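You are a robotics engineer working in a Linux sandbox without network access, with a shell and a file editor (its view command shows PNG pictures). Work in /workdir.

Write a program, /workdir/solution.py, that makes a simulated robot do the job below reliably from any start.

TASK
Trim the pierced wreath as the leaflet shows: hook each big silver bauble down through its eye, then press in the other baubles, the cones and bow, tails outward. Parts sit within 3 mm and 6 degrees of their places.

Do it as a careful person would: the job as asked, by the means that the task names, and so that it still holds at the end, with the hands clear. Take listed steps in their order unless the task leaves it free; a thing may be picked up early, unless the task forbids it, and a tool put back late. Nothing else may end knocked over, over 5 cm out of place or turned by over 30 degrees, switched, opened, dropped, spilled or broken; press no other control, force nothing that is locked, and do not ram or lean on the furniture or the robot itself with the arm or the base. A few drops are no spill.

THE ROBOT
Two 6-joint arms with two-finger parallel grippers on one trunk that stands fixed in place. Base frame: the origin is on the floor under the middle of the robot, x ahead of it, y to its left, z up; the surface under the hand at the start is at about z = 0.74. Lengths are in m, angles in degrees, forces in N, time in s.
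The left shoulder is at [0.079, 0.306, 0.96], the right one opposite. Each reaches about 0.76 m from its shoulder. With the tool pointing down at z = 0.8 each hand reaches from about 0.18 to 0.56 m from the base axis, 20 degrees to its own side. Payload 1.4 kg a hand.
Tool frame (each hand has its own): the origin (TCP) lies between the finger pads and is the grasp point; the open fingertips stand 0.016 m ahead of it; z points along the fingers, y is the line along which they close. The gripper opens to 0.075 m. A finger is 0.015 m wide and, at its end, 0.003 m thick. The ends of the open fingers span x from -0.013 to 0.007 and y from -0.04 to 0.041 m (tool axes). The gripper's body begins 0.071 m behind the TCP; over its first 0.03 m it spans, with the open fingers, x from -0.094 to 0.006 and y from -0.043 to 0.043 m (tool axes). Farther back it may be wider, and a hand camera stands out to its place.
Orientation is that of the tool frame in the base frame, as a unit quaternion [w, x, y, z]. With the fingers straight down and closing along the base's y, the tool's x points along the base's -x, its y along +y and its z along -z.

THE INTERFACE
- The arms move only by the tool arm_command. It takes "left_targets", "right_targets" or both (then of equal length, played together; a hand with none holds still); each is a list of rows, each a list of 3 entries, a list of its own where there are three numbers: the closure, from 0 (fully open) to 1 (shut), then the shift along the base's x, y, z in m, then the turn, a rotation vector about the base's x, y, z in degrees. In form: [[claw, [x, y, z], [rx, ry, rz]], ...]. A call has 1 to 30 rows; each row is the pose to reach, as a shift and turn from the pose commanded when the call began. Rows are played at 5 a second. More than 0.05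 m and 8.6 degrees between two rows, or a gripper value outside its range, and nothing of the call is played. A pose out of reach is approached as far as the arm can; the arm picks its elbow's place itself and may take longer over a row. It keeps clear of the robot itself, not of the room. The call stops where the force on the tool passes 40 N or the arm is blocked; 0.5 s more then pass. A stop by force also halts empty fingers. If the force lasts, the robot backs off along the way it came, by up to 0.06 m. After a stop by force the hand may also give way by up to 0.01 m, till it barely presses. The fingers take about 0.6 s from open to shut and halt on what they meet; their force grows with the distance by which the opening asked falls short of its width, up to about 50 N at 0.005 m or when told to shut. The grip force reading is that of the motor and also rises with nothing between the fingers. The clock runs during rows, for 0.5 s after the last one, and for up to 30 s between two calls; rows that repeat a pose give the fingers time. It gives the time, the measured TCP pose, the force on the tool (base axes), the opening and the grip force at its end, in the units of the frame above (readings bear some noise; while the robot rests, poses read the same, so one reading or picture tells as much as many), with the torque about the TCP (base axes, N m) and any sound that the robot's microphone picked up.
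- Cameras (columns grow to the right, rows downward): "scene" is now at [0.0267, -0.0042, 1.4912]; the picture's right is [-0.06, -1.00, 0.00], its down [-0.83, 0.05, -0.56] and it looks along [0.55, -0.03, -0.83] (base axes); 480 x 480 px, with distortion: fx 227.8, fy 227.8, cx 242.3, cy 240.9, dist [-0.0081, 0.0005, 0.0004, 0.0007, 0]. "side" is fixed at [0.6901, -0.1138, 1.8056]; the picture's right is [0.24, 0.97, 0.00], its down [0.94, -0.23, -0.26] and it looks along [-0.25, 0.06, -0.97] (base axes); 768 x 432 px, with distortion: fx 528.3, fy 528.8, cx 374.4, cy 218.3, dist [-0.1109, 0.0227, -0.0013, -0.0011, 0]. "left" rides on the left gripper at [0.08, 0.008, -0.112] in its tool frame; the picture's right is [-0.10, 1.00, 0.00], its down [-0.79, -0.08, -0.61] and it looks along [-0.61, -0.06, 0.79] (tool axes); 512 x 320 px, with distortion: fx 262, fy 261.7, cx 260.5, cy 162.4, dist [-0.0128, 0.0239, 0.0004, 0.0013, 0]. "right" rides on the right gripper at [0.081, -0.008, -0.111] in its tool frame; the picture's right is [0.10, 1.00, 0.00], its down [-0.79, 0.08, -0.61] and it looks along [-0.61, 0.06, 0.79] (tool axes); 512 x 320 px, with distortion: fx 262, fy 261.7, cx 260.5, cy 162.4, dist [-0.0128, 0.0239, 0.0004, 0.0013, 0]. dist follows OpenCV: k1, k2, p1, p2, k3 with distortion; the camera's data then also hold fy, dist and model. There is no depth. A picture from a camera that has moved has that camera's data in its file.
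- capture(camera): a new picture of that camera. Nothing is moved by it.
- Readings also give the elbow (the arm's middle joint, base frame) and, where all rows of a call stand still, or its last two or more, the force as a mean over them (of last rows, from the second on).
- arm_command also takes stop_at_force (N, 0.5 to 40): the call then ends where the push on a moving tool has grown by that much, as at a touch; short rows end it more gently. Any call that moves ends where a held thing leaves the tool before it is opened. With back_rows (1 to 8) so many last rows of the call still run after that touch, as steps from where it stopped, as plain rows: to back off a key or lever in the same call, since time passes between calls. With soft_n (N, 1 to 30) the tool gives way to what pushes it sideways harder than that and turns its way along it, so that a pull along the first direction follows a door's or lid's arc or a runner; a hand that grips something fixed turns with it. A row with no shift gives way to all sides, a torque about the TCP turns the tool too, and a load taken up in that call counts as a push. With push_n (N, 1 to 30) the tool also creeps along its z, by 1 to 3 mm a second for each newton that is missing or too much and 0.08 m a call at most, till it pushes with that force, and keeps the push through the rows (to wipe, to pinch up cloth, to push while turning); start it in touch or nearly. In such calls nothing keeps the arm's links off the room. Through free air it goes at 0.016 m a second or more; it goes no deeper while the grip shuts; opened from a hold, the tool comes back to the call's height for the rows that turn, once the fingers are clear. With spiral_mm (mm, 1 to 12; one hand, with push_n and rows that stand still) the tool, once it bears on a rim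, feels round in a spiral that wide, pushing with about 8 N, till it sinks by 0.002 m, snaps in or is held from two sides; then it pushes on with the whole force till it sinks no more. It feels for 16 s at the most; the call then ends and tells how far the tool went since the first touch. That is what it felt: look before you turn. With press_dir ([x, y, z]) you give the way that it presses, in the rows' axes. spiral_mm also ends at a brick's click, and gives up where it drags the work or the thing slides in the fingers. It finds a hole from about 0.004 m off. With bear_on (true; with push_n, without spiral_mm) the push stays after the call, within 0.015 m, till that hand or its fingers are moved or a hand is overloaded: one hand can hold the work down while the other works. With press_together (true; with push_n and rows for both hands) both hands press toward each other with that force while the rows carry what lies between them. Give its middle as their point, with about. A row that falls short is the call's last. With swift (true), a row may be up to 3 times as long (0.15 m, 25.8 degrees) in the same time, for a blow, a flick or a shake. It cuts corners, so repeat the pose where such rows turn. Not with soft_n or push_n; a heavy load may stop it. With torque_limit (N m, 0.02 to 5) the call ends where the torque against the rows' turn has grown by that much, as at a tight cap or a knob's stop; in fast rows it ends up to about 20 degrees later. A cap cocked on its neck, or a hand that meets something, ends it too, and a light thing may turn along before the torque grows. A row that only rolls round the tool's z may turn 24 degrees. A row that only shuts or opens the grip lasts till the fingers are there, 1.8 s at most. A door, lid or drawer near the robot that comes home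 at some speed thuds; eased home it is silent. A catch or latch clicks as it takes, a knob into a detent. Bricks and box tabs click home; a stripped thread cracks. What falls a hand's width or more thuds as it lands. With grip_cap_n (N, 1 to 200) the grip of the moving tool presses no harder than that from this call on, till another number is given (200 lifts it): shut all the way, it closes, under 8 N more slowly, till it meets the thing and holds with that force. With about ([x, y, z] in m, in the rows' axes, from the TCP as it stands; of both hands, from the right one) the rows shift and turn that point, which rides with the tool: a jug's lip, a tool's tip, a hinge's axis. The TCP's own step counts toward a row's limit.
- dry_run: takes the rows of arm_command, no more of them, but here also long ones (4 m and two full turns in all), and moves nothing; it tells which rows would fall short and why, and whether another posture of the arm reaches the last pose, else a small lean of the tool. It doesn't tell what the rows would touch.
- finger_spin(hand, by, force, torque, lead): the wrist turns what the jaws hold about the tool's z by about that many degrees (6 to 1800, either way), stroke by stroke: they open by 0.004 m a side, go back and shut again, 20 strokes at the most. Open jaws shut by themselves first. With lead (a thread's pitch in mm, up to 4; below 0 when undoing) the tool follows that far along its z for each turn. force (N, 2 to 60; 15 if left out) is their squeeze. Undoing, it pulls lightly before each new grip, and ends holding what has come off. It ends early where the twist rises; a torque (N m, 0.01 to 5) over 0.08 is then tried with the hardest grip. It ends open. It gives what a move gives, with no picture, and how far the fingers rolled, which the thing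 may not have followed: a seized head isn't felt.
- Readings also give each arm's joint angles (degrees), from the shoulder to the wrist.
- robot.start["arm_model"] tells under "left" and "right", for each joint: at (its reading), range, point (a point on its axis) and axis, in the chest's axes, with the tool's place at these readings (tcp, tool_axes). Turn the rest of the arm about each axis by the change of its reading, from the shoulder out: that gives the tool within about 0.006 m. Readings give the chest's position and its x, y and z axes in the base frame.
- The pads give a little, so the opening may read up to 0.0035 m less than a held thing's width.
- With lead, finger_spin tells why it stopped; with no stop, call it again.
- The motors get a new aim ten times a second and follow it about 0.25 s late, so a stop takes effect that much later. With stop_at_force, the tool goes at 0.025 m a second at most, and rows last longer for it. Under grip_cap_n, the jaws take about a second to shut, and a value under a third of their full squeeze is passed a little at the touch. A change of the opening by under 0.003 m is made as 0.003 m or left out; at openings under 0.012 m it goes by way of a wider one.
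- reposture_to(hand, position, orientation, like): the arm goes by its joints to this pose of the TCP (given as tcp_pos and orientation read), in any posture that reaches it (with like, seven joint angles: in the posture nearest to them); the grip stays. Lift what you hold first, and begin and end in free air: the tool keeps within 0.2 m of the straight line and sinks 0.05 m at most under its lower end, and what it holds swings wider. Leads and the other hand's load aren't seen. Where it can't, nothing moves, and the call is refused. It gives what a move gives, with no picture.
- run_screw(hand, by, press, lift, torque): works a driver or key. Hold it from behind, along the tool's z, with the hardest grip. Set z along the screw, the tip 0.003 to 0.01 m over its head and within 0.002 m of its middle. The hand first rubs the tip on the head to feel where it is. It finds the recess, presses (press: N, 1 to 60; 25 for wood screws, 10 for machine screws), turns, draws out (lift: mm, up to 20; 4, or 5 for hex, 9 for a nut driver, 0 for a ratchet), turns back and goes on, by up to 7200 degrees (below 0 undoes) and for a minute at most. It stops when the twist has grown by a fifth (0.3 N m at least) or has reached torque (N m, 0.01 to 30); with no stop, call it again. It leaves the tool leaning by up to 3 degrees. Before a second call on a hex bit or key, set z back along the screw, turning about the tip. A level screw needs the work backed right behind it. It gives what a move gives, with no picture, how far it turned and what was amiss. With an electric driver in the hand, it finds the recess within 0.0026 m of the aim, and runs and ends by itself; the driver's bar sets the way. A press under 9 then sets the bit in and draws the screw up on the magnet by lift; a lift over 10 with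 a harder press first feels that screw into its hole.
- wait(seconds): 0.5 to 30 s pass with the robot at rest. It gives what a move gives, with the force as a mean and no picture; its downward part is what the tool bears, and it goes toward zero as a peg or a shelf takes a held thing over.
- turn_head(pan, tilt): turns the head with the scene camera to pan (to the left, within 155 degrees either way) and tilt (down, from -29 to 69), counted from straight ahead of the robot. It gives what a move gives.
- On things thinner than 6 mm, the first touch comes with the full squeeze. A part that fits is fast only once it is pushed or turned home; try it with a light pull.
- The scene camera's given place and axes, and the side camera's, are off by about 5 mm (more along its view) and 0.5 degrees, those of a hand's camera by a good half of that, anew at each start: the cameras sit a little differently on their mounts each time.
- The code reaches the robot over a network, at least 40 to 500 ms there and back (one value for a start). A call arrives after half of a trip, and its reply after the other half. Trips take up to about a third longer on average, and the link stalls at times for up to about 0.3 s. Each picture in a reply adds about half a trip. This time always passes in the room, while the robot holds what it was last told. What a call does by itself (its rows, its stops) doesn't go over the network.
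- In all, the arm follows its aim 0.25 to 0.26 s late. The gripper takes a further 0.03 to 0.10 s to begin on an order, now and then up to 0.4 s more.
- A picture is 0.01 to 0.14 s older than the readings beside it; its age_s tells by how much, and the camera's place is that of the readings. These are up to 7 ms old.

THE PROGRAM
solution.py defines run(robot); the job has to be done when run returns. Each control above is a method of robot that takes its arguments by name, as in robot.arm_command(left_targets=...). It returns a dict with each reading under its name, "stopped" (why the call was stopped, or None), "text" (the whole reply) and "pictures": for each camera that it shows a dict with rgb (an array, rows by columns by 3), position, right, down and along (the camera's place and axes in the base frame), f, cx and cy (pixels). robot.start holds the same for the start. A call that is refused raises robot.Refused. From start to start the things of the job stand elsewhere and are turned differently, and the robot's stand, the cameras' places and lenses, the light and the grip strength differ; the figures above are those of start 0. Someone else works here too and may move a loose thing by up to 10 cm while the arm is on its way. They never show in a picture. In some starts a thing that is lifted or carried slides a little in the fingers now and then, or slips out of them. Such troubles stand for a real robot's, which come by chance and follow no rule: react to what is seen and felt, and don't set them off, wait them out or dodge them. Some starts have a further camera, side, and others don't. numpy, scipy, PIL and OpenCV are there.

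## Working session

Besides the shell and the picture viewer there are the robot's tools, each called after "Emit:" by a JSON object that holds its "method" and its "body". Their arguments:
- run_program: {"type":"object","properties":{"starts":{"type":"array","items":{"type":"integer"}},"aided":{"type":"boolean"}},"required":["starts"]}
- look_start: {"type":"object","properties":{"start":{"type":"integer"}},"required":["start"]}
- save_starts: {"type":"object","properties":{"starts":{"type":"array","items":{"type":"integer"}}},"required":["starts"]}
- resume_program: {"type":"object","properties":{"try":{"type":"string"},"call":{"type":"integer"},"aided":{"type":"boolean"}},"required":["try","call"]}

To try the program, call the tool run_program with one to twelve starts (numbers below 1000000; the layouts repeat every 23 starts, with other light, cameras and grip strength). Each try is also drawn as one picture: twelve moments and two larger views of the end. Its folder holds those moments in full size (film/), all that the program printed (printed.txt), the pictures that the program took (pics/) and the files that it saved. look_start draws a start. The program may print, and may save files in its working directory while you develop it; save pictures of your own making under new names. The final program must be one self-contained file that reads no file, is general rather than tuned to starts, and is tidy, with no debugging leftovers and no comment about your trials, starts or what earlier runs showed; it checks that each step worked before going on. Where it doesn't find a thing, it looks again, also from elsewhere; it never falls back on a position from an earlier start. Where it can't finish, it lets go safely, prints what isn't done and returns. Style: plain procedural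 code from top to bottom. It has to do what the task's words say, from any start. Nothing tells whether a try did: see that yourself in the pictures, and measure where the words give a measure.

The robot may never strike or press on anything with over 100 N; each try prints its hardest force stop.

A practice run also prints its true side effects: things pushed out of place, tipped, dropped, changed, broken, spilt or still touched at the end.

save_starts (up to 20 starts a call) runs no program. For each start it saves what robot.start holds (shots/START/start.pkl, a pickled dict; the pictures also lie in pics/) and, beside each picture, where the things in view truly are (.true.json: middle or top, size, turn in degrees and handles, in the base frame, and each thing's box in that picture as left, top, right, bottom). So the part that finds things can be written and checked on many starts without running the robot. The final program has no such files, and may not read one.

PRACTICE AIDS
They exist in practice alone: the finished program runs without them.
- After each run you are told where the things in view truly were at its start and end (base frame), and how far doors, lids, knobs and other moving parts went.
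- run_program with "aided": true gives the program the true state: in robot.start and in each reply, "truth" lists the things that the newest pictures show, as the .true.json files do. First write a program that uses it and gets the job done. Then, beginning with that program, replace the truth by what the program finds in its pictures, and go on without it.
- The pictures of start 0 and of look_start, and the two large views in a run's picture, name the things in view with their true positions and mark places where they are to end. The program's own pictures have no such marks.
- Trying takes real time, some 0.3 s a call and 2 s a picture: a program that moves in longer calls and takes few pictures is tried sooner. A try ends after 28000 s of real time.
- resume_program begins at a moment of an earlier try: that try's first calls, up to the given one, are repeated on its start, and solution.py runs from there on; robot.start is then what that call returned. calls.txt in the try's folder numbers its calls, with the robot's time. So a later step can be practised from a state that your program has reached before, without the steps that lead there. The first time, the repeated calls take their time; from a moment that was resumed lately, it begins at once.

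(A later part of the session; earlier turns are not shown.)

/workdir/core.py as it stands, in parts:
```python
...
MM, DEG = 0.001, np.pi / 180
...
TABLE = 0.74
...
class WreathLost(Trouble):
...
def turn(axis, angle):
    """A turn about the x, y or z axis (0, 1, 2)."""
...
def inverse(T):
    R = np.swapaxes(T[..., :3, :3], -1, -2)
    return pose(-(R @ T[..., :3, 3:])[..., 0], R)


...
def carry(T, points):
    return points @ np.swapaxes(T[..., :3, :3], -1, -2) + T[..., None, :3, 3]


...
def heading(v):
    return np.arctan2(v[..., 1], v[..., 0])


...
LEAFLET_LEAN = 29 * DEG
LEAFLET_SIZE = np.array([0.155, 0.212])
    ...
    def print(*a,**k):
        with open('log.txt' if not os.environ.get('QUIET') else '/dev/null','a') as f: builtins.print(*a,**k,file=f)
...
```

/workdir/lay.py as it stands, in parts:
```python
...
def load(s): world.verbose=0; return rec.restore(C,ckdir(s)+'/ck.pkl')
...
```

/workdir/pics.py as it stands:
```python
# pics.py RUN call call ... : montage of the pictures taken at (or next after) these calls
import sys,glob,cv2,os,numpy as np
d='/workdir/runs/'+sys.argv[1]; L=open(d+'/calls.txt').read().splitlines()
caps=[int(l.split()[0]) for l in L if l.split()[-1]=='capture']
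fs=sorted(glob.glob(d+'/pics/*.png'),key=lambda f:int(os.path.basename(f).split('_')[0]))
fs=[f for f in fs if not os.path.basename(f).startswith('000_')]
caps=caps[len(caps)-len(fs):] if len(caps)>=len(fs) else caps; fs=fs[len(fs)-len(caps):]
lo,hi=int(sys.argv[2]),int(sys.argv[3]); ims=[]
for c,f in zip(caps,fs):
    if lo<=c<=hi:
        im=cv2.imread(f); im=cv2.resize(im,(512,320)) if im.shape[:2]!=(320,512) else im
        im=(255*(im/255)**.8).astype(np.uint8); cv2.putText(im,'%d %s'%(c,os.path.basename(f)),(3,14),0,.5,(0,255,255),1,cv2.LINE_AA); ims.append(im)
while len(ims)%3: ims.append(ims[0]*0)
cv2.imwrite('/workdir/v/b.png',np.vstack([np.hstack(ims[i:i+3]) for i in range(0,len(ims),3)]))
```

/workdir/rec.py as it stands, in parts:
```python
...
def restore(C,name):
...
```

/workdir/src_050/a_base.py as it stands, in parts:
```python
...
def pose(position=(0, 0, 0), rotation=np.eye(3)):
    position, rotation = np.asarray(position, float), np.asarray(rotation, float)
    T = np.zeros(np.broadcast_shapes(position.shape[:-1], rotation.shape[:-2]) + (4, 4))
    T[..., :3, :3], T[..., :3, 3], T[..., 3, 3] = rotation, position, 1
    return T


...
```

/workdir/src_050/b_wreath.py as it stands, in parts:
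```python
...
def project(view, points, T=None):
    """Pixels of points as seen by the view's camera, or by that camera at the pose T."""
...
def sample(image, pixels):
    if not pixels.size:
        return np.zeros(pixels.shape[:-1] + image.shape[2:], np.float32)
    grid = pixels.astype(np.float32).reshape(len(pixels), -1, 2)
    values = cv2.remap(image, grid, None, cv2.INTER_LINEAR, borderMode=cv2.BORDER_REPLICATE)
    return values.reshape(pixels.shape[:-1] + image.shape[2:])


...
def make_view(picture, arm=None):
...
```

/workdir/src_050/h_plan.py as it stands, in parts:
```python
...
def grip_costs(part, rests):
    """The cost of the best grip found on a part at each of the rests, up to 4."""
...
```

```bash
cd /workdir && sed -n '/^STROKES/,$p' src/h_plan.py; python3 lg.py 050_start35 815 1030 | grep -v "before the grip\|at grip\|no plan\|plan cost 0" | cut -c1-170 | head -70
```

```text
STROKES = np.arange(1, 10) * 0.01


def openness(part, centres):
    """How well spots suit a part that is to be gripped: near an arm, with room for the hand and safely on the table."""
    far = np.min([norm((centres - arm.shoulder)[:, :2]) for arm in world.arms.values()], 0)
    room = sum(distance_to_room(centres + height * UP, part_spheres(part), enough) for height, enough in ((0.005, 0.05), (0.11, 0.11)))
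    return room - 2 * np.maximum(far - 0.48, 0) + np.minimum(support(centres)[1], 0) * 0.3


def grip_costs(part, rests):
    """The cost of the best grip found on a part at each of the rests, up to 4."""
    grips, least = useful_grips(part, rests), np.full(len(rests), 4.0)
    for some in np.array_split(np.arange(len(rests)), len(rests) // 25 + 1):
        a, r, g, costs = reachable(part, rests[some], grips.firsts)
        tried = random.uniform(size=len(r)) * np.bincount(r)[r] < 25
        for i, arm in enumerate(world.arms.values()):
            if (own := tried & (a == i)).any():
                further = crowding(arm, part, rests[some[r[own]]], grips.firsts[g[own]], grips.widths[g[own]], PLAY + 0 * g[own])
                np.minimum.at(least, some[r[own]], costs[own] + further)
    return least


def stands_up(part):
    """Whether a part is a hook that stands on a narrow side of its bead."""
    return part.kind == "hook" and abs(part.pose[2, 1]) < 0.4


def sample_strokes(part, arm, gap):
    """Tool poses at which the fingertips stand just short of a lying part, and level directions in which they meet it."""
    own, tips = placed(part.pose, part.shape.spheres), hand_spheres(gap)[hand_spheres(0)[:, 2] > -0.012]
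    ground, top = (own[:, 2] - own[:, 3]).min(), (own[:, 2] + own[:, 3]).max()
    T, count = downward(50000, 68 * DEG), 50000
    for narrowly in (False, True):
        T, ways = pose(np.zeros(3), T[random.integers(len(T), size=count), :3, :3]), polar(1, any_angles(count))
        heights = random.uniform(0.1, 0.7, count) * (top - ground)
        if part.kind == "hook":
            heights[:] = 2.5 * MM * is_on_wreath(part.pose)
        if stands_up(part):
            ways[::2] = unit(part.pose[:3, 1] * [1, 1, 0]) * random.choice([-1, 1], (count // 2, 1))
            heights[::2] = 8 * MM + random.uniform(0, max(top - ground - 0.015, 0), count // 2)
        ends = carry(T, tips[tips[:, 2] == TIP, :3])
        spots = own[random.integers(len(own), size=count) * random.integers(2, size=count), :2] - ways[:, :2] * part.shape.core
        spots += random.normal(size=(count, 2)) * (0.5 * part.shape.core + 0.004) - ends[..., :2].mean(1)
        T[:, :3, 3] = np.c_[spots, ground + heights - ends[..., 2].min(1)]
        k = np.flatnonzero(np.isfinite(strain(joints_for(arm, T))))
        corners = placed(T[k], HAND_CORNERS)
        k = k[np.minimum(room_of(corners, part, 0.006), (corners[..., 2] - corners[..., 3]).min(1) - TABLE) > 3 * MM]
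        if narrowly:
            before, after = (distance_to_fingers(carry(inverse(T[k]), own[:, :3] - run * ways[k, None]), gap) - own[:, 3]
                             for run in (0, 5 * MM))
            k = k[(before.min(1) > 2 * MM) & (after.min(1) < MM)]
            raised = 6 * MM * UP * (part.kind == "hook")
            k = k[np.min([room_of(placed(shifted(T[k], run * ways[k] + raised), tips), part, 0.006) for run in (0, 0.015)], 0) > MM]
        T, ways = T[k], ways[k]
        if not len(k):
            break
    return T, ways


def pushed(part, T, ways, gap):
    """The poses of a lying part after strokes of each length, which start at the tool poses T, and whether no finger
    has ridden over it by then. A hook that lies flat swings about its bead; anything else just slides."""
    spheres, rows = placed(pose(np.zeros(3), part.pose[:3, :3]), part.shape.spheres), np.arange(len(T))
    shifts, spins, rests, sound = np.zeros((len(T), 3)), np.zeros(len(T)), [], [np.ones(len(T), bool)]
    gyration, gap = (4.7 * MM if part.kind == "hook" and not stands_up(part) else 1) ** 2, gap or -0.004
    for step in range(1, 25 * len(STROKES) + 1):
        levers = carry(turn(2, spins), spheres[:, :3])
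        local = (levers + (part.pose[:3, 3] + shifts - T[:, :3, 3] - ways * step * STROKES[0] / 25)[:, None]) @ T[:, :3, :3]
        k = (distance_to_fingers(local, gap) - spheres[:, 3]).argmin(1)
        nearest = distance_to_fingers(local[rows, k], gap)
        slope = (distance_to_fingers(local[rows, k, None] + 1e-5 * T[:, :3, :3], gap) - nearest[:, None]) / 1e-5
        depth, normal = np.maximum(spheres[k, 3] - nearest, 0), unit(slope * [1, 1, 0])
        swing, tangent = np.cross(UP, levers[rows, k] - normal * spheres[k, 3:]), np.cross(UP, normal)
        sticking = ways - swing * (dot(swing, ways) / (gyration + dot(swing, swing)))[:, None]
        force = normal + tangent * np.clip(dot(sticking, tangent) / np.maximum(dot(sticking, normal), 1e-3), -0.4, 0.4)[:, None]
        torque = dot(swing, force) / gyration
        size = depth / np.maximum(1 + torque * dot(swing, normal), 0.5)
        shifts, spins = shifts + force * size[:, None], spins + torque * size
        sound[-1] &= (depth == 0) | (np.abs(unit(slope)[:, 2]) < 0.9)
        if step % 25 == 0:
            rests.append(nudged(part.pose, np.c_[shifts, np.outer(spins, UP)]))
            sound.append(sound[-1].copy())
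    return np.array(rests), np.array(sound[:-1])


def outcomes(part, T, ways, gap):
    """The poses that strokes of each length leave a part in, as aimed and a little to either side, and what they gain.
    A hook that stands up topples if it is pushed on a face."""
    sides, ways = np.multiply.outer([0, -1.5 * MM, 1.5 * MM], np.cross(UP, ways)), np.tile(ways, (3, 1))
    rests, sound = pushed(part, shifted(T, sides).reshape(-1, 4, 4), ways, gap)
    topples = stands_up(part) & (np.abs(ways @ unit(part.pose[:3, 1] * [1, 1, 0])) > 0.99999)
    moved = norm(difference(rests, part.pose) * np.repeat([1, 0.01], 3)) > np.where(topples, 0.021, 0.005)
    rests[:, topples] = nudged(part.pose, np.c_[0.012 * ways - 2 * MM * UP, np.cross(UP, ways) * 90 * DEG])[topples]
    flat, raised = rests.reshape(-1, 4, 4), pose(0.005 * UP)
    room = room_of(placed(raised @ flat, part.shape.spheres), part, 0.004).reshape(sound.shape)
    kept = np.minimum(room_of(placed(raised @ part.pose[None], part.shape.spheres), part, 0.004), 0.002) - 0.002
    level = (support(flat[:, :3, 3])[0] == support(part.pose[None, :3, 3])[0]).reshape(sound.shape)
    sound &= np.logical_and.accumulate((room > kept) & level) & moved
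    gains = (openness(part, flat[:, :3, 3]) - openness(part, part.pose[None, :3, 3])).reshape(sound.shape) + 0.1 * topples
    gains = np.where(sound, gains, -np.inf).reshape(len(STROKES), 3, -1)
    return np.moveaxis(rests.reshape(len(STROKES), 3, -1, 4, 4), 1, 2), (gains.mean(1) + gains.min(1)) / 2


def plan_stroke(part):
    """A stroke of the fingertips that pushes or draws a lying part to where it is easier to grip, or None."""
    gap, options = 0.013 * (part.kind in ("red", "gold")), []
    for arm in world.arms.values():
        T, ways = sample_strokes(part, arm, gap)
        if not len(T):
            continue
        promise = openness(part, part.pose[:3, 3] + 0.025 * ways)
        k = np.argsort(-promise - random.uniform(size=len(T)) * np.ptp(promise))[:1000]
        T, ways = T[k], ways[k]
        rests, gains = outcomes(part, T, ways, gap)
        costs, grips = np.zeros(len(T)), inverse(part.pose) @ T
        for s, length in enumerate([0, *STROKES]):
            k = np.flatnonzero(np.isfinite(costs) & (gains[max(s - 1, 0):].max(0) > -0.01))
            costs[k] = np.maximum(costs[k], crowding(arm, part, shifted(part.pose, length * ways[k]), grips[k], np.full(len(k), gap), 0 * k))
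            gains[s - 1] -= (0.003 * costs + 0.1 * length + 0.01 * (1 + T[:, 2, 2])) if s else 0
        print("  strokes", arm.name, len(T), np.isfinite(gains).any(0).sum(), (gains > 0).any(0).sum(), "best %.3f" % gains.max())  #D
        for k in np.argsort(-gains.max(0))[:25]:
            s = gains[:, k].argmax()
            options.append(Record(arm=arm, grip=grips[k], width=gap, shift=STROKES[s] * ways[k], rests=rests[s, k], gain=gains[s, k]))
    options = sorted([option for option in options if option.gain > -0.02], key=lambda option: -option.gain)[:30]
    if not options:
        return None
    costs = grip_costs(part, np.concatenate([part.pose[None]] + [option.rests for option in options]))
    gains = np.array([option.gain for option in options]) + 0.04 * (costs[0] - costs[1:].reshape(-1, 3).mean(1))
    best = options[gains.argmax()]
    print("  stroke", best.arm.name, "gain %.3f %.3f tilt %.0f" % (best.gain, gains.max(), np.arccos(-(part.pose @ best.grip)[2, 2]) / DEG), best.shift * 1e3, "to", difference(best.rests, part.pose)[:, [0, 1, 5]].ravel() * np.tile([1e3, 1e3, 1 / DEG], 3), "grip cost %.1f" % costs[0], costs[1:].reshape(-1, 3)[gains.argmax()])  #D
    return best
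S 10 n 820 t 1882
 examine gold [695.2 -287.2 759.8] z [-0.71 -0.47 0.53] [119 23] [121 30] proof 36 T700,-288,758/33/58
 off [256 -437.3 -28.5 32.2 -48.4 -0] False False
 strokes right 298 53 0 best -0.017
 stroke right gain -0.017 -0.017 tilt 64 [9.5 3.2 0] to [6 2 -0 6.4 2.2 -0 5.7 1.9 -0] grip cost 4 [4 4 4]
   ~gold 700,-288,758/33/58>713,-298,758/-7/58 n833
 raked [-0 1.4 -1] n=833 gap 12.8 [snap]
S 10 n 836 t 1922
 examine gold [709.9 -299.6 760.5] z [-0.35 -0.75 0.55] [69 33] [70 36] proof 60 T713,-298,758/-7/58
 off [270.7 -449.6 -28.5 51.1 -23.8 -0] False False
 strokes right 126 11 0 best -0.016
 stroke right gain -0.016 -0.016 tilt 33 [9.3 -3.6 0] to [4.8 -1.9 -0 4.8 -1.9 0 4.7 -1.8 -0] grip cost 4 [4 4 4]
   ~gold 713,-298,758/-7/58>723,-301,758/-9/58 n851
 raked [-1 0.8 -1.6] n=851 gap 12.8 [snap]
S 10 n 854 t 1966
 examine gold [727.8 -307 754.5] z [-0.09 -0.81 0.58] [44 22] [51 36] proof 29 T723,-301,758/-9/58
 off [288.5 -457 -35 54.5 -6.3 -0] False False
there is no way to bring the gold part to its place
S 10 n 860 t 1983
 examine gold [720.1 -301.6 761.7] z [-0.08 -0.84 0.54] [67 37] [68 37] proof 71 T723,-301,758/-9/58
 off [280.8 -451.7 -28.5 57.3 -5.6 -0] False False
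 strokes right 114 5 0 best -0.020
there is no way to bring the gold part to its place
S 10 n 866 t 1995
 examine gold [720 -301.9 760.7] z [-0.08 -0.84 0.54] [59 25] [59 35] proof 26 T723,-301,758/-9/58
 off [280.7 -452 -28.5 56.8 -5.6 -0] False False
 strokes right 93 5 0 best -0.018
 stroke right gain -0.018 -0.018 tilt 48 [9.9 1.1 0] to [6 0.4 -0 6.7 0.7 -0 5 -0.3 -0] grip cost 4 [4 4 4]
   ~gold 723,-301,758/-9/58>727,-301,758/-9/58 n878
 raked [-1.1 -2.1 -0.9] n=878 gap 12.8 [snap]
S 10 n 881 t 2029
 examine gold [723.3 -301.8 762.1] z [0.02 -0.84 0.54] [63 29] [63 36] proof 39 T727,-301,758/-9/58
 off [284 -451.8 -28.5 57.3 1.4 -0] False False
 strokes right 101 9 0 best -0.019
 stroke right gain -0.019 -0.019 tilt 46 [9.9 -1.4 0] to [5.8 -0.8 -0 6.1 -0.9 -0 5.4 -0.8 -0] grip cost 4 [4 4 4]
 raked [0.4 -2.6 -0.9] n=897 gap 12.8 [snap]
S 10 n 900 t 2074
 examine gold [723.3 -302.1 762.2] z [0.04 -0.85 0.53] [60 29] [61 33] proof 42 T727,-301,758/-9/58
 off [284.1 -452.1 -28.5 58 2.5 -0] False False
 strokes right 106 6 0 best -0.019
 stroke right gain -0.019 -0.019 tilt 51 [9.9 -1 0] to [5.8 -0.6 -0 6.2 -0.7 -0 5.3 -0.6 -0] grip cost 4 [4 4 4]
   ~gold 727,-301,758/-9/58>730,-302,758/-9/58 n912
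 raked [-1 -1.1 0.2] n=912 gap 12.8 [snap]
S 10 n 915 t 2116
 examine gold [728.6 -303.2 760.7] z [0.08 -0.85 0.51] [59 27] [62 34] proof 38 T730,-302,758/-9/58
 off [289.3 -453.2 -28.5 58.8 5.5 -0] False False
 strokes right 77 3 0 best -0.019
 stroke right gain -0.019 -0.019 tilt 41 [9.8 -1.8 0] to [6.2 -1.1 -0 6.3 -1.1 -0 6 -1.1 -0] grip cost 4 [4 4 4]
   ~gold 730,-302,758/-9/58>736,-300,758/-15/58 n931
 raked [1.4 -1.1 0.2] n=931 gap 12.8 [snap]
S 10 n 934 t 2161
 examine gold [735.6 -301.6 759.7] z [0.2 -0.8 0.56] [44 20] [44 32] proof 18 T736,-300,758/-15/58
 off [296.3 -451.6 -28.5 54.1 13.2 -0] False False
 strokes right 76 12 0 best -0.019
 stroke right gain -0.019 -0.019 tilt 48 [10 0.4 0] to [6.2 0.2 -0 6.5 0.2 -0 5.9 0.2 -0] grip cost 4 [4 4 4]
   ~gold 736,-300,758/-15/58>740,-299,758/-21/58 n945
 raked [1.5 -1.5 -0.1] n=945 gap 12.8 [snap]
S 10 n 948 t 2198
no free way for the right arm*******
the right arm has no place to look from
the gold part cannot be looked at
S 10 n 949 t 2222
no free way for the right arm*
 examine gold [740.2 -299.8 761.4] z [0.29 -0.7 0.65] [55 15] [55 27] proof 10 T740,-299,758/-21/58
 off [301 -449.8 -26.8 45.5 18.9 -0] False False
 strokes right 100 16 0 best -0.019
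 stroke right gain -0.019 -0.019 tilt 58 [10 0.5 0] to [5.7 0.3 -0 6 0.3 -0 5.2 0.3 -0] grip cost 4 [4 4 4]
   ~gold 740,-299,758/-21/58>745,-297,758/-38/57 n961
   ~cone 686,-233,753/53/90>691,-232,753/54/90 n961
 raked [-0.3 -0 0.2] n=961 gap 12.8 [snap]
```

```bash
cd /workdir && cat t61.py | head -40; cat > t77.py <<'E'
from t61 import *
rec.restore(C,'runs/050_start35/ck_820.pkl')
p=[p for p in world.parts if p.kind=='gold' and p.pose[0,3]>.65][0]
say({k:(np.round(b[0][:3,3]*1e3),np.round(b[1]*1e3)) for k,b in world.boxes.items()}, world.wreath[:3,3])
def cost(): return grip_costs(p,p.pose[None].repeat(4,0))
say('as is',cost())
keep=dict(world.boxes)
for k in keep:
    world.boxes={n:b for n,b in keep.items() if n!=k}; say('without',k,cost())
world.boxes=keep; P=world.parts
world.parts=[q for q in P if q.kind!='cone']; say('no cones',cost())
E
python3 t77.py; python3 pics.py 050_start35 820 832
```

```text
import os,time; import dv; from dv import *
def topmap(parts=(),name='v/a.png',box=((.1,.72),(-.55,.55)),k=900):
    (x0,x1),(y0,y1)=box; im=np.full((int((x1-x0)*k),int((y1-y0)*k),3),235,np.uint8)
    px=lambda p:(int((y1-p[1])*k),int((x1-p[0])*k))
    for n,(T,h) in [('trunk',TRUNK),*world.boxes.items()]:
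        c=carry(T,np.array(list(itertools.product((-1,1),repeat=3)))*h); cv2.polylines(im,[cv2.convexHull(np.array([px(p) for p in c]))],True,(90,90,90),1)
    for r in (.0735,.1535): cv2.circle(im,px(world.wreath[:3,3]),int(r*k),(0,150,0),1)
    for p in world.parts:
        for s in placed(p.pose,p.shape.spheres): cv2.circle(im,px(s),max(1,int(s[3]*k)),(0,0,255) if any(p is q for q in parts) else (200,100,0),1)
    for a in world.arms.values(): cv2.circle(im,px(a.shoulder),5,(0,0,0),-1)
    if name: cv2.imwrite(name,im)
    return im
if __name__=='__main__':
    rec.restore(C,'runs/043_start4/ck_429.pkl'); p=world.current; print(p.pose[:3,3],p.pose[:3,2])
    topmap([p])
    for k in range(5):
        t0=time.time(); s=plan_stroke(p); print('%.1fs'%(time.time()-t0))
        if not s: break
        p.pose=shifted(p.pose,s.shift)
        if plan(p,goals(5)): break
{'leaflet': (array([731.,  55., 846.]), array([163., 220.,  68.])), 'wall': (array([ 958.,   59., 1140.]), array([ 145., 1000.,  400.])), 'back': (array([ 778., -401.,  802.]), array([125., 100.,  62.])), 'right end': (array([ 668., -676.,  905.]), array([235., 165., 165.])), 'left end': (array([593., 699., 780.]), array([310., 160.,  40.])), 'left': (array([373., 332., 737.]), array([121.,  71.,  30.])), 'right': (array([ 374., -233.,  737.]), array([151.,  71.,  30.]))} [0.42 0.04 0.77]
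as is [4. 4. 4. 4.]
without leaflet [4. 4. 4. 4.]
without wall [4. 4. 4. 4.]
without back [2.77 1.41 1.57 1.4 ]
without right end [4. 4. 4. 4.]
without left end [4. 4. 4. 4.]
without left [4. 4. 4. 4.]
without right [4. 4. 4. 4.]
no cones [4. 4. 4. 4.]
```

View /workdir/v/b.png

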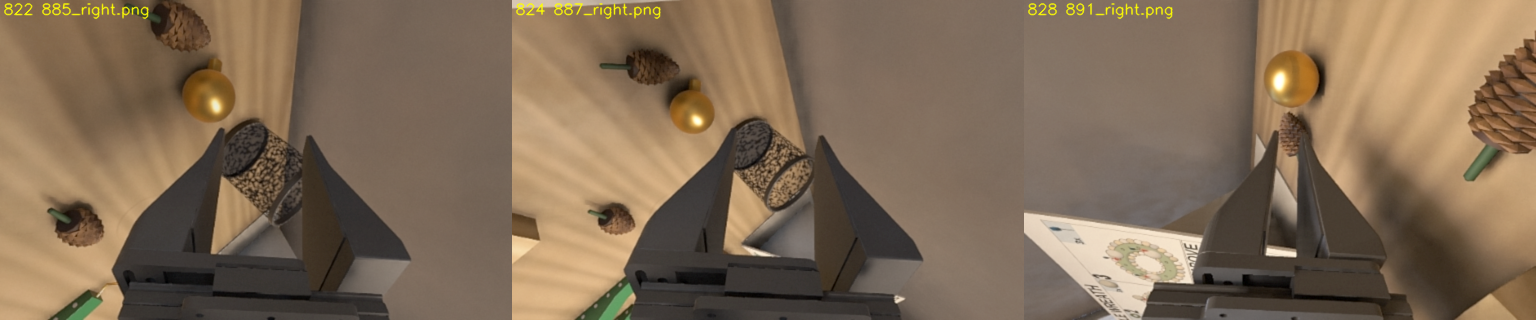

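```bash
cd /workdir && cat > t78.py <<'E'
import sys,glob,re,numpy as np
import core as C, rec
from core import *
np.set_printoptions(precision=0,suppress=True,linewidth=200)
for d in sorted(glob.glob('runs/050_start*')+glob.glob('runs/046_start*')):
    F=sorted(glob.glob(d+'/ck_*.pkl'),key=lambda f:int(re.search(r'ck_(\d+)',f).group(1)))
    rec.restore(C,F[0]); w=C.world
    foot=w.boxes['leaflet'][0]@inverse(turn(1,LEAFLET_LEAN-np.pi/2)@pose([LEAFLET_SIZE[0],0,0])@pose([0,0,-.06]))
    s=int(d.split('start')[1]); print(s,s%23,'wreath',w.wreath[:2,3]*1e3,'foot',foot[:2,3]*1e3,'rel',(foot[:2,3]-w.wreath[:2,3])*1e3,'%.1f'%(heading(foot[:3,0])/DEG))
E
python3 t78.py
```

```text
23 0 wreath [516.  -8.] foot [699. -13.] rel [183.  -5.] 3.3
24 1 wreath [468.  87.] foot [654. 120.] rel [186.  33.] -1.6
25 2 wreath [417. -64.] foot [613. -42.] rel [196.  22.] -1.6
26 3 wreath [531.   3.] foot [734.  -3.] rel [203.  -6.] 0.0
27 4 wreath [417.  41.] foot [618.  69.] rel [201.  28.] 0.0
28 5 wreath [466. -66.] foot [667. -87.] rel [201. -21.] 0.0
29 6 wreath [499.  82.] foot [697. 154.] rel [198.  72.] -1.6
30 7 wreath [466. -62.] foot [662. -54.] rel [196.   8.] 0.0
31 8 wreath [517.  35.] foot [724.  18.] rel [207. -17.] 0.0
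32 9 wreath [415.  88.] foot [621.  92.] rel [206.   4.] 1.6
33 10 wreath [417. -65.] foot [615. -96.] rel [198. -31.] 3.3
34 11 wreath [514.   2.] foot [721.  16.] rel [207.  14.] 1.6
35 12 wreath [415.  41.] foot [603.  59.] rel [188.  18.] -1.6
36 13 wreath [368. -63.] foot [559. -28.] rel [191.  35.] 0.0
37 14 wreath [508. 157.] foot [704. 118.] rel [196. -39.] 0.0
38 15 wreath [418.  91.] foot [612. 117.] rel [194.  26.] 1.6
39 16 wreath [372. -18.] foot [578. -63.] rel [206. -45.] 3.3
40 17 wreath [410.   8.] foot [617.   4.] rel [207.  -4.] 0.0
41 18 wreath [418.  83.] foot [630.  87.] rel [212.   4.] 0.0
42 19 wreath [517.  88.] foot [733.  90.] rel [216.   2.] 0.0
43 20 wreath [419.  90.] foot [604.  94.] rel [185.   4.] -1.6
44 21 wreath [515. -62.] foot [725. -63.] rel [210.  -1.] 0.0
45 22 wreath [454.  51.] foot [672.  76.] rel [218.  25.] 1.6
46 0 wreath [515.  -7.] foot [711. -22.] rel [196. -15.] 3.3
```

```bash
cd /workdir && sed -n '/^def project/,/^def in_sight/p;/^def seen/,/^def standpoints/p' src/b_wreath.py; cat > t79.py <<'E'
import sys,glob,re,json,numpy as np
import core as C, rec
from core import *
ims=[]; keep={}
for d in sorted(glob.glob('runs/046_start*')+glob.glob('runs/050_start*'),key=lambda d:int(d.split('start')[1])):
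    F=sorted(glob.glob(d+'/ck_*.pkl'),key=lambda f:int(re.search(r'ck_(\d+)',f).group(1)))
    rec.restore(C,F[0]); w=C.world
    f=sorted(glob.glob(d+'/pics/*_scene.png'),key=lambda f:int(f.split('/')[-1].split('_')[0]))
    f=[x for x in f if '000_' not in x][1]
    j=json.load(open(f[:-4]+'.json')) if glob.glob(f[:-4]+'.json') else json.load(open(d+'/pics/000_scene.json'))
    j['rgb']=cv2.imread(f)[...,::-1]
    v=make_view(j)
    o=w.wreath[:3,3]; X,Y=np.meshgrid(np.arange(.5,0,-.002),np.arange(-.15,-.72,-.002),indexing='ij')
    P=np.dstack([X+o[0],Y+o[1],0*X+TABLE]); im=np.clip(sample(v.rgb,project(v,P)),0,255).astype(np.uint8)[...,::-1].copy()
    px=lambda p:(int((-.15-p[1]+o[1])/.002),int((.5-p[0]+o[0])/.002))
    for n,(T,h) in w.boxes.items():
        c=carry(T,np.array(list(itertools.product((-1,1),repeat=3)))*h); cv2.polylines(im,[cv2.convexHull(np.array([px(p) for p in c]))],True,(0,255,255),1)
    cv2.putText(im,d.split('start')[1],(3,14),0,.5,(0,255,255),1); ims.append(im)
cv2.imwrite('v/a.png',np.vstack([np.hstack(ims[i:i+6]) for i in range(0,24,6)]))
E
python3 t79.py
```

```text
def project(view, points, T=None):
    """Pixels of points as seen by the view's camera, or by that camera at the pose T."""
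    local = carry(inverse(view.pose if T is None else T), points)
    depth = np.maximum(local[..., 2], 0.005)
    x, y = np.clip(local[..., 0] / depth, -2, 2), np.clip(local[..., 1] / depth, -2, 2)
    k1, k2, p1, p2 = view.dist[:4]
    r2 = x * x + y * y
    radial = 1 + r2 * (k1 + r2 * k2)
    bent = np.stack([x * radial + 2 * p1 * x * y + p2 * (r2 + 2 * x * x),
                     y * radial + 2 * p2 * x * y + p1 * (r2 + 2 * y * y)], -1)
    return bent * view.focal + view.centre


def rays(view, pixels):
    K = np.array([[view.focal[0], 0, view.centre[0]], [0, view.focal[1], view.centre[1]], [0, 0, 1]])
    flat = cv2.undistortPoints(np.array(pixels, float).reshape(-1, 1, 2), K, view.dist)[:, 0]
    return unit(np.c_[flat, np.ones(len(flat))] @ view.pose[:3, :3].T)


def sample(image, pixels):
    if not pixels.size:
        return np.zeros(pixels.shape[:-1] + image.shape[2:], np.float32)
    grid = pixels.astype(np.float32).reshape(len(pixels), -1, 2)
    values = cv2.remap(image, grid, None, cv2.INTER_LINEAR, borderMode=cv2.BORDER_REPLICATE)
    return values.reshape(pixels.shape[:-1] + image.shape[2:])


BODY_PIECES = [np.array(list(itertools.product(*spans))) for spans in (((-0.08, -0.008), (-0.036, 0.036), (-0.2, -0.08)),
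                                                                       ((0, 0.106), (-0.025, 0.025), (-0.14, -0.1)))]


def gripper_pieces(gap):
    """The gripper as convex sets of corners in the tool frame."""
    finger = FINGER_POINTS[:, :3] + [0, gap / 2, 0]
    halves = [finger[finger[:, 2] > -0.032], finger[finger[:, 2] < -0.03]]
    slide = np.array(list(itertools.product((-0.098, 0.012), (-0.045, 0.045), (-0.085, -0.055))))
    return halves + [half * [1, -1, 1] for half in halves] + [slide]


def blot(view, pieces, grow):
    mask = np.zeros(view.rgb.shape[:2], np.uint8)
    for corners in pieces:
        cv2.fillConvexPoly(mask, cv2.convexHull(np.round(project(view, corners)).astype(np.int32)), 1)
    return cv2.dilate(mask, np.ones((2 * grow + 1, 2 * grow + 1), np.uint8))


def make_view(picture, arm=None):
    view = Record(rgb=picture["rgb"].astype(np.float32) + 12, dist=np.array(picture.get("dist", np.zeros(5)), float),
                  focal=np.array([picture["f"], picture.get("fy", picture["f"])]),
                  centre=np.array([picture["cx"], picture["cy"]]), arm=arm, cues={}, registered=False, slack=1)
    view.free = np.pad(np.ones(np.array(view.rgb.shape[:2]) - 6, np.float32), 3)
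    if arm is None:
        axes = np.stack([picture["right"], picture["down"], picture["along"]], 1)
        view.pose = pose(picture["position"], Rotation.from_matrix(axes).as_matrix())
    else:
        view.q, view.lean, view.tool = arm.q, arm.lean, tool_of(arm)
        view.pose, view.rgb = view.tool @ mount(arm), view.rgb * arm.gains
        view.free *= 1 - blot(view, [carry(view.tool, piece) for piece in gripper_pieces(arm.gap)], 4)
        other = other_arm(arm)
        pieces = [carry(tool_of(other), piece) for piece in gripper_pieces(other.gap) + BODY_PIECES]
        view.free *= 1 - blot(view, [piece for piece in pieces if carry(inverse(view.pose), piece)[:, 2].min() > 0.02], 2)
        arm.view = view
    return view


def look(arm=None):
    """A new picture from an arm's camera, or from the head."""
    name = arm.name if arm else "scene"
    return make_view(world.robot.capture(camera=name)["pictures"][name], arm)


def in_sight(eye, points, spheres):
def seen(view, points, T=None):
    return sample(view.free, project(view, points, T)[:, None])[:, 0] > 0.99


def table_map(view, T, low, high, cell):
    """The picture laid flat on the xy-plane of the frame T, and where it shows that plane."""
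    x, y = np.meshgrid(np.arange(low[0], high[0], cell), np.arange(low[1], high[1], cell), indexing="ij")
    pixels = project(view, carry(T, np.stack([x, y, 0 * x], -1)))
    return sample(view.rgb, pixels), sample(view.free, pixels) > 0.99


def standpoints(arm, target, near, far, slant=60 * DEG):
```

View /workdir/v/a.png

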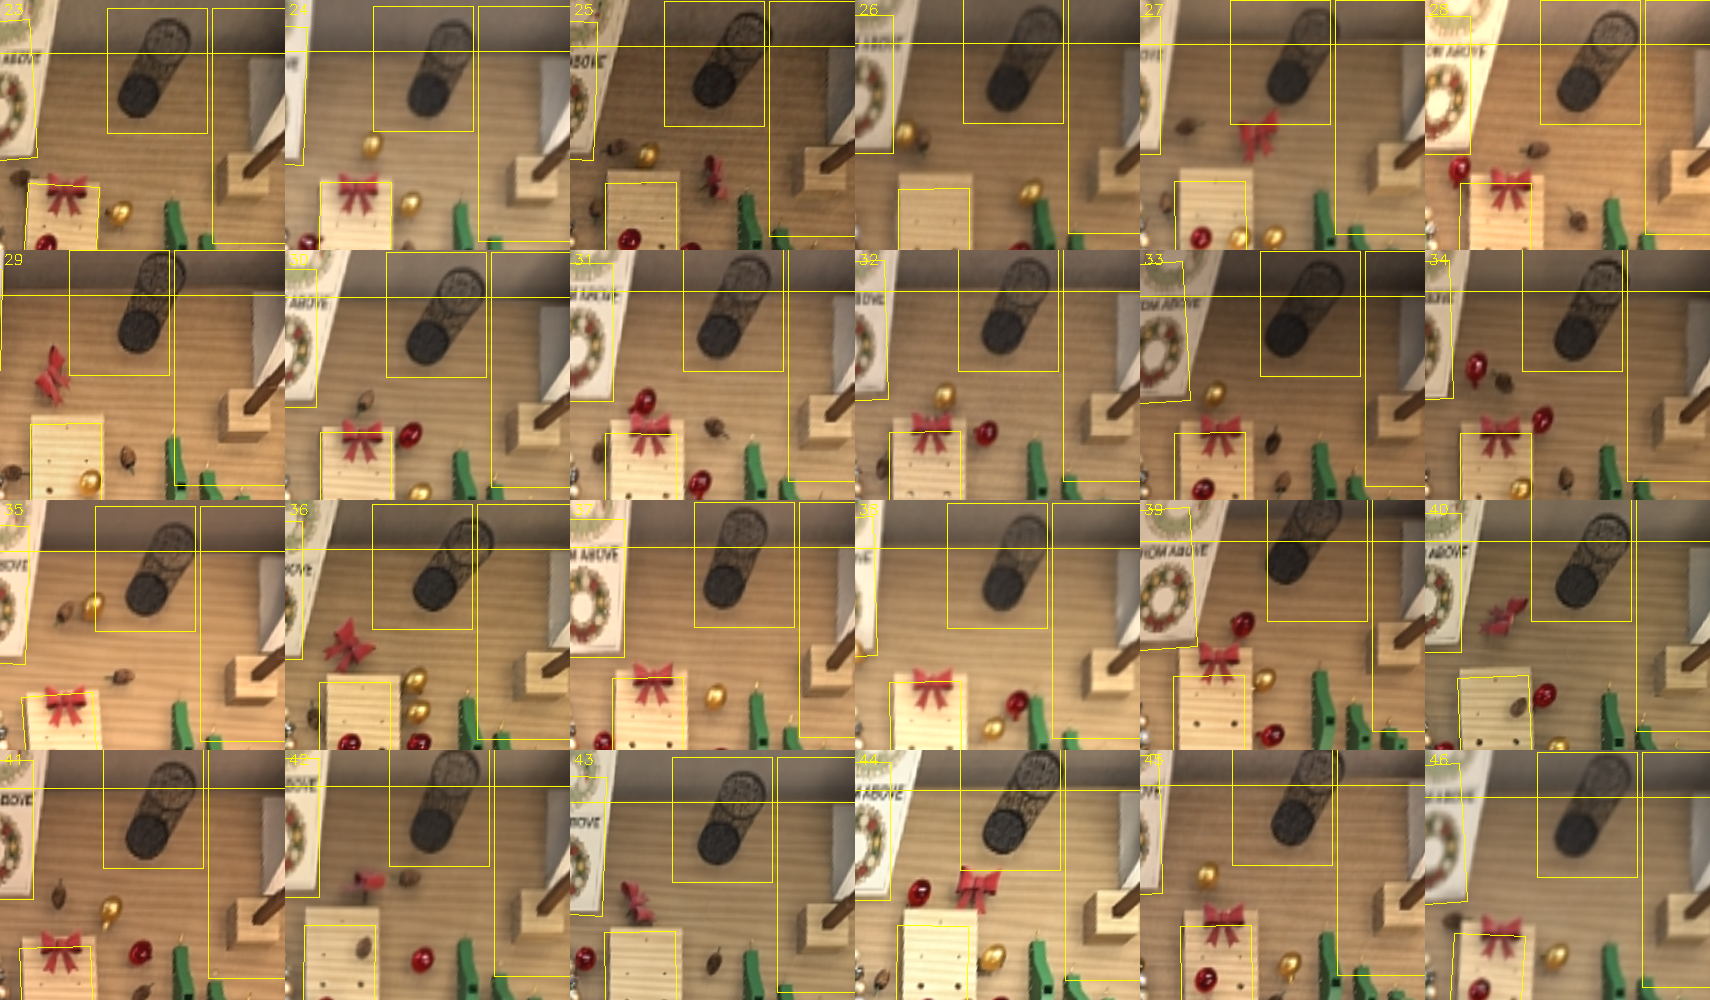

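```bash
cd /workdir && python3 lg.py 050_start44 1541 1675 | grep -v "before the grip\|no plan" | cut -c1-170 | head -70; grep -A12 Traceback runs/050_start38/log.txt | grep -v "\^\|~" | cut -c1-150 | head -30
```

```text
S 6 n 1541 t 3508
 examine red [698.2 -330 760] z [-0.47 0.72 0.51] [111 30] [145 48] proof 45 T701,-332,758/-56/58
 off [91.1 -203.4 -28.5 -49.9 -32.5 0] False False
 plan cost 2.6 edges 7976 legs [(R,41,48,1.5),(put,0,21,1.0)]
 at grip [0.1 -0.9 0.2 -0.1 -0.9 0.4] n=1553 gap 49.3 [snap]
 closed on 40.6 n=1554 gap 40.5 [snap]
   ~red 701,-332,758/-56/58>606,-134,807/-111/10 n1559
 in hand [-1.4 -0.4 -0.2 -2.5 8 -3.4] [56 12] [69 14] proof 12 doubt [0.8 2.7] T606,-133,807/-111/10
   ~red 606,-134,807/-111/10>605,-132,807/-111/10 n1563
 in hand [-0.6 -0.5 -0.5 -5 2.3 1.3] [49 25] [79 28] proof 44 doubt [0.7 1] T605,-132,808/-111/10
   ~red 605,-132,807/-111/10>610,-127,800/-111/8 n1571
 above [0.3 -0 -0.6 0.1 0.1 0.5] n=1572 gap 40.5
   ~red 610,-127,800/-111/8>608,-127,791/-112/7 n1573
 sunk [1.2 0.5 4.4 0.2 -0.2 0.5] stays -1.4 n=1573 gap 40.5
   ~red 608,-127,791/-112/7>609,-128,787/-112/7 n1575
 bears 2 [0 0.8 -1.6 0.3 -0 0.4] n=1575 gap 40.5
   ~red 609,-128,787/-112/7>609,-128,785/-112/7 n1576
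 press 8 n=1576 gap 40.5
 press 14 n=1577 gap 40.5
 press 20 n=1578 gap 40.5
it found no way there; nothing moved
the right arm stopped: row 5 (row 5: the arm would meet the other arm; short by 0.004 m and 1 degrees)
S 6 n 1583 t 3604
   ~wreath 521,-63,756/-91/0>521,-63,756/-91/0 n1585
   ~eyed 631,-71,788/-174/114>631,-70,788/-174/114 n1585
   ~hook 509,-169,769/-97/0>509,-169,769/-97/0 n1585
   ~hook+ 624,-35,769/11/1>624,-35,769/11/0 n1585
   ~red 609,-128,785/-112/7>609,-128,789/-111/7 n1584
S 6 n 1588 t 3614
the wreath is not where it was
 wreath again [0.8 0.8] [518.5 -60.9] [515.4 -62.4]
S 6 n 1604 t 3656
 examine red [606.3 -126.8 792.6] z [-0.01 0 1] [114 0] [144 0] proof 0 T609,-128,788/-111/7
 examine red [605.7 -126.9 793.2] z [0 0.01 1] [175 0] [220 0] proof 0 T609,-128,788/-111/7
 off [-3.6 -0.4 3.7 -0 0 0] True True
 plan cost 2.1 edges 2143 legs [(R,41,15,1.0),(put,0,15,1.1)]
 at grip [0.2 -0.4 0.7 0.1 -0.1 -0.2] n=1630 gap 49.5
 closed on 40.6 n=1631 gap 40.5
   ~wreath 521,-63,756/-91/0>523,-63,756/-90/0 n1634
   ~eyed 631,-70,788/-174/114>633,-70,788/-173/114 n1634
   ~eyed+ 473,-163,788/70/116>476,-164,788/70/116 n1634
   ~hook 509,-169,769/-97/0>512,-169,769/-97/0 n1634
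   ~hook+ 624,-35,769/11/0>626,-35,769/12/0 n1634
   ~red 609,-128,789/-111/7>611,-127,789/-112/9 n1636
 turned [0.8 0.1 -4.7 -0.1 0.6 -0.2] n=1637 gap 40.4
   ~red 611,-127,789/-112/9>611,-127,786/-111/9 n1639
 press 8 n=1639 gap 40.4
 press 14 n=1640 gap 40.4
 press 20 n=1641 gap 40.4
the right arm stopped: stopped in row 9 (right hand): the arm was blocked; the commanded pose is now the measured one
S 6 n 1646 t 3750
   ~red 611,-127,786/-111/9>614,-128,786/-110/1 n1648
S 6 n 1651 t 3759
the wreath is not where it was
 wreath again [0.9 0.8] [520.6 -63.7] [518.5 -60.9]
S 6 n 1663 t 3790
 examine red [612.2 -127.4 789.6] z [-0.25 0.08 0.97] [77 0] [156 0] proof 0 T614,-127,786/-110/0
 examine red [612.3 -128.5 790.3] z [-0.81 0.12 0.57] [132 0] [234 6] proof -8 T614,-127,786/-110/0
 off [0.6 0.3 0.8 0 0 0] True True
Traceback (most recent call last):
  File "/workdir/dv.py", line 119, in dev_run
    (job or do_job)()
  File "/workdir/core.py", line 3006, in do_job
    trim(count)
  File "/workdir/core.py", line 3001, in trim
    fill(place, patience)
  File "/workdir/core.py", line 2955, in fill
    advance(place)
```

```bash
cd /workdir && python3 lg.py 050_start40 430 900 | grep -v "before the grip\|no plan\|plan cost 0\|strokes \|at grip" | cut -c1-190 | head -90
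```

```text
S 5 n 434 t 908
 examine hook [214.9 329.7 745.8] z [-0.82 -0.57 0] [68 35 16] [93 36 18] proof 60 T228,335,744/-56/90
 off [-299 287.4 -40.5 51.2 -74 0] False False
 stroke left gain -0.003 0.098 tilt 26 [-1.4 9.9 0] to [-2.8 2.8 28.3 -3 2.6 26 -2.1 3 23.7] grip cost 4 [1.4 1.3 1.6]
   ~hook 228,335,744/-56/90>227,340,744/-50/90 n449
 raked [-1.1 3.3 0.6] n=449 gap 0 [snap]
S 5 n 452 t 951
 examine hook [213.8 333.9 744.6] z [0.79 0.6 0.11] [86 3 12] [99 19 18] proof -7 T227,340,744/-50/90
 examine hook [213.7 333.9 744.5] z [-0.77 -0.64 -0.01] [101 49 26] [140 54 27] proof 108 T227,340,744/-50/90
 off [-299.5 292.1 -40.5 57.6 -69.1 0] False False
 stroke left gain -0.003 0.088 tilt 19 [-1.9 9.8 0] to [-2.1 3.4 18.7 -1.9 2.5 23.6 -2.7 4.1 6.4] grip cost 4 [1.2 1.6 2.4]
 slid [-3.2 0.4 0.4]
 raked [-0.8 6.8 0.5] n=475 gap 0 [snap]
S 5 n 478 t 1010
 examine hook [214.2 333.9 745] z [-0.77 -0.64 -0.01] [76 30 12] [97 32 16] proof 62 T226,341,744/-50/90
 off [-299 292.1 -40.5 57.6 -69.1 0] False False
 stroke left gain -0.003 0.095 tilt 25 [10.2 -17.2 0] to [5.6 -2.1 29.8 4.3 -1.6 29.8 6.9 -2.9 27.2] grip cost 4 [1.5 1.4 1.8]
 slid [-2.7 -1.7 2.2]
 slid [-1.9 -0.8 3.6]
   ~hook 227,340,744/-50/90>231,330,744/-47/90 n506
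 raked [2.7 -0.5 -0.4] n=506 gap 0 [snap]
S 5 n 509 t 1070
 examine hook [220.5 322.3 743.5] z [-0.75 -0.67 0.01] [86 24 11] [89 27 18] proof 36 T232,330,744/-47/90
 off [-292.5 280.7 -40.5 60 -67.1 0] False False
 stroke left gain -0.003 0.065 tilt 18 [-14.4 -13.8 0] to [-1.2 -3 34.4 -0.7 -1.7 34.3 -1.5 -4 31.4] grip cost 4 [2.4 2.4 2]
 raked [-11.8 -9.1 0.2] n=522 gap 0 [snap]
S 5 n 525 t 1109
 examine hook [220 324 743.9] z [-0.73 -0.68 -0.01] [70 30 14] [101 30 15] proof 44 T232,330,744/-47/90
 off [-292.8 282.5 -40.5 61.1 -66.1 0] False False
 stroke left gain -0.003 0.059 tilt 27 [-4.1 9.1 0] to [-2.6 2.6 25.5 -1.6 2 33.5 -3 3.5 15.8] grip cost 4 [1.9 3 2.5]
   ~hook 231,330,744/-47/90>229,336,744/-44/90 n538
 raked [0.3 1.7 0.3] n=538 gap 0 [snap]
S 5 n 541 t 1146
 examine hook [217.8 328.1 744.3] z [-0.56 -0.83 0.02] [51 13 5] [104 36 13] proof -11 T229,337,744/-45/90
 examine hook [217.5 329.4 744.7] z [-0.71 -0.7 -0.03] [73 51 13] [156 53 22] proof 87 T229,337,744/-45/90
 examine hook [217.6 329.5 744.8] z [-0.7 -0.72 -0.02] [98 63 23] [194 71 32] proof 107 T229,337,744/-45/90
 examine hook [217.8 329.8 744.6] z [-0.7 -0.72 -0.01] [109 69 28] [189 71 31] proof 135 T229,337,744/-45/90
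 off [-294.7 288.6 -40.5 64.4 -62.8 0] False False
 stroke left gain -0.003 0.085 tilt 28 [6.5 7.6 0] to [1.6 4.7 18.3 1.1 4.1 18.1 2.4 5 13] grip cost 4 [1.5 1.5 2.4]
   ~hook 229,336,744/-44/90>229,342,744/-36/90 n561
 raked [1.8 1.9 -0] n=561 gap 0 [snap]
S 5 n 564 t 1198
 examine hook [219.4 332.8 744.4] z [-0.56 -0.83 0.01] [63 36 15] [97 36 18] proof 77 T229,342,744/-35/90
 off [-292.1 292.9 -40.5 74.3 -50.8 0] False False
 plan cost 9.1 edges 98900 legs [(L,19,11,3.2),(put,0,11,1.1),(R,19,8,1.1),(L,8,pass,1.5),(put,0,35,2.2)]
the left hand does not get down
S 5 n 594 t 1254
 examine hook [218.7 333.9 742.9] z [-0.57 -0.82 -0.02] [71 27 13] [100 36 15] proof 40 T229,342,744/-35/90
 off [-292.9 293.9 -40.5 73.8 -51.5 0] False False
 board edges 64 31
 examine cone [182.7 246.1 773] z [0.4 -0.72 0.57] [15 0] [82 0] proof 0 T227,-258,753/8/90
 examine cone [219 236.3 792.8] z [0.15 -0.41 0.9] [20 0] [219 5] proof -4 T227,-258,753/8/90
 examine cone [182.1 362.4 804.9] z [0.02 -0.34 0.94] [3 0] [43 0] proof 0 T227,-258,753/8/90
 examine cone [179.1 358.8 802] z [0.47 0.68 0.56] [8 0] [96 0] proof 0 T227,-258,753/8/90
 examine cone [134.8 -131.7 769.3] z [-0.44 -0.73 -0.52] [5 0] [25 0] proof 0 T227,-258,753/8/90*
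 examine cone [191.8 302.7 798.8] z [0.79 -0.2 0.58] [19 0] [52 0] proof 0 T227,-258,753/8/90
 examine cone [184.7 304.1 796] z [0.9 0.14 0.4] [29 0] [98 0] proof 0 T227,-258,753/8/90
 examine cone [192.1 -26.6 805.9] z [0.36 -0.23 0.91] [19 0] [125 0] proof 0 T227,-258,753/8/90
 examine cone [192.4 -44 793.8] z [-0.05 -0.18 0.98] [21 0] [213 0] proof 0 T227,-258,753/8/90
the left board was not where it had been
S 5 n 653 t 1377
 examine hook [218.6 333.3 744] z [-0.56 -0.83 -0] [58 26 15] [88 29 16] proof 48 T229,342,744/-35/90
 off [-292.9 293.4 -40.5 74.6 -50.4 0] False False
 plan cost 7.5 edges 109912 legs [(L,19,10,1.9),(R,8,pass,2.2),(put,0,37,3.4)]
 closed on 19.4 n=668 gap 18.6 [snap]
   ~hook 229,342,744/-36/90>345,274,849/63/66 n670
 to pass [-0.2 0.7 0.3 0 8.5 -0.1] [59 3 7] [68 6 7] proof 5 T345,273,849/63/66
   ~hook 345,274,849/63/66>345,272,849/63/66 n676
   ~hook 345,272,849/63/66>344,272,847/69/59 n679
 closed on 7.9 n=679 gap 7 [snap]
S 5 n 684 t 1441
 plan cost 3.4 edges 23647 legs [(put,0,38,3.4)]
   ~hook 344,272,847/69/59>505,37,809/41/2 n686
 in hand [3.1 -0 -0.6 -1.5 -6 -1.1] [8 22 9] [18 28 16] proof 9 doubt [0.5 0.7] T396,121,770/-93/0
 plan cost 6 edges 97364 legs [(put,9,32,6.0)]
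   ~hook 505,37,809/41/2>505,32,801/39/8 n693
 in hand [1.1 -0 -0.8 -1.1 2.8 -0.9] [20 18 7] [29 27 16] proof 5 doubt [0.5 0.9] T396,121,770/-93/0
 in hand [1 -0.1 -0.8 -2.1 4.6 -0.7] [20 26 10] [29 43 23] proof 10 doubt [0.4 0.8] T396,121,770/-93/0
 plan cost 6.1 edges 96282 legs [(put,9,36,6.1)]
   ~hook 505,32,801/39/8>509,33,803/37/4 n699
 in hand [0.5 -0.1 0 1.4 1.6 -0.5] [11 21 12] [20 27 16] proof 19 doubt [0.5 1] T396,121,770/-93/0
 eye [1.3 1.9 3.9] [107 22 42] [119 23 43] proof 15
   ~hook 509,33,803/37/4>513,35,796/38/1 n704
   ~eyed 522,4,789/-175/109>524,4,789/172/108 n704
 above [-0.3 -0.2 -0.8 -0.2 0.2 -0.2] n=704 gap 6.7
   ~hook 513,35,796/38/1>511,34,790/38/1 n705
 sunk [-0.5 -0.1 2.8 -0.1 0.1 -0.2] stays 0.2 n=707 gap 6.7
   ~hook 511,34,790/38/1>511,35,781/38/1 n709
 bears 2 [-0.6 -0.6 -1.6 -0.3 0.1 0.1] n=709 gap 6.7
 left at [0.5 0.4 10.6 0.3 -0.1 -0.1]
```

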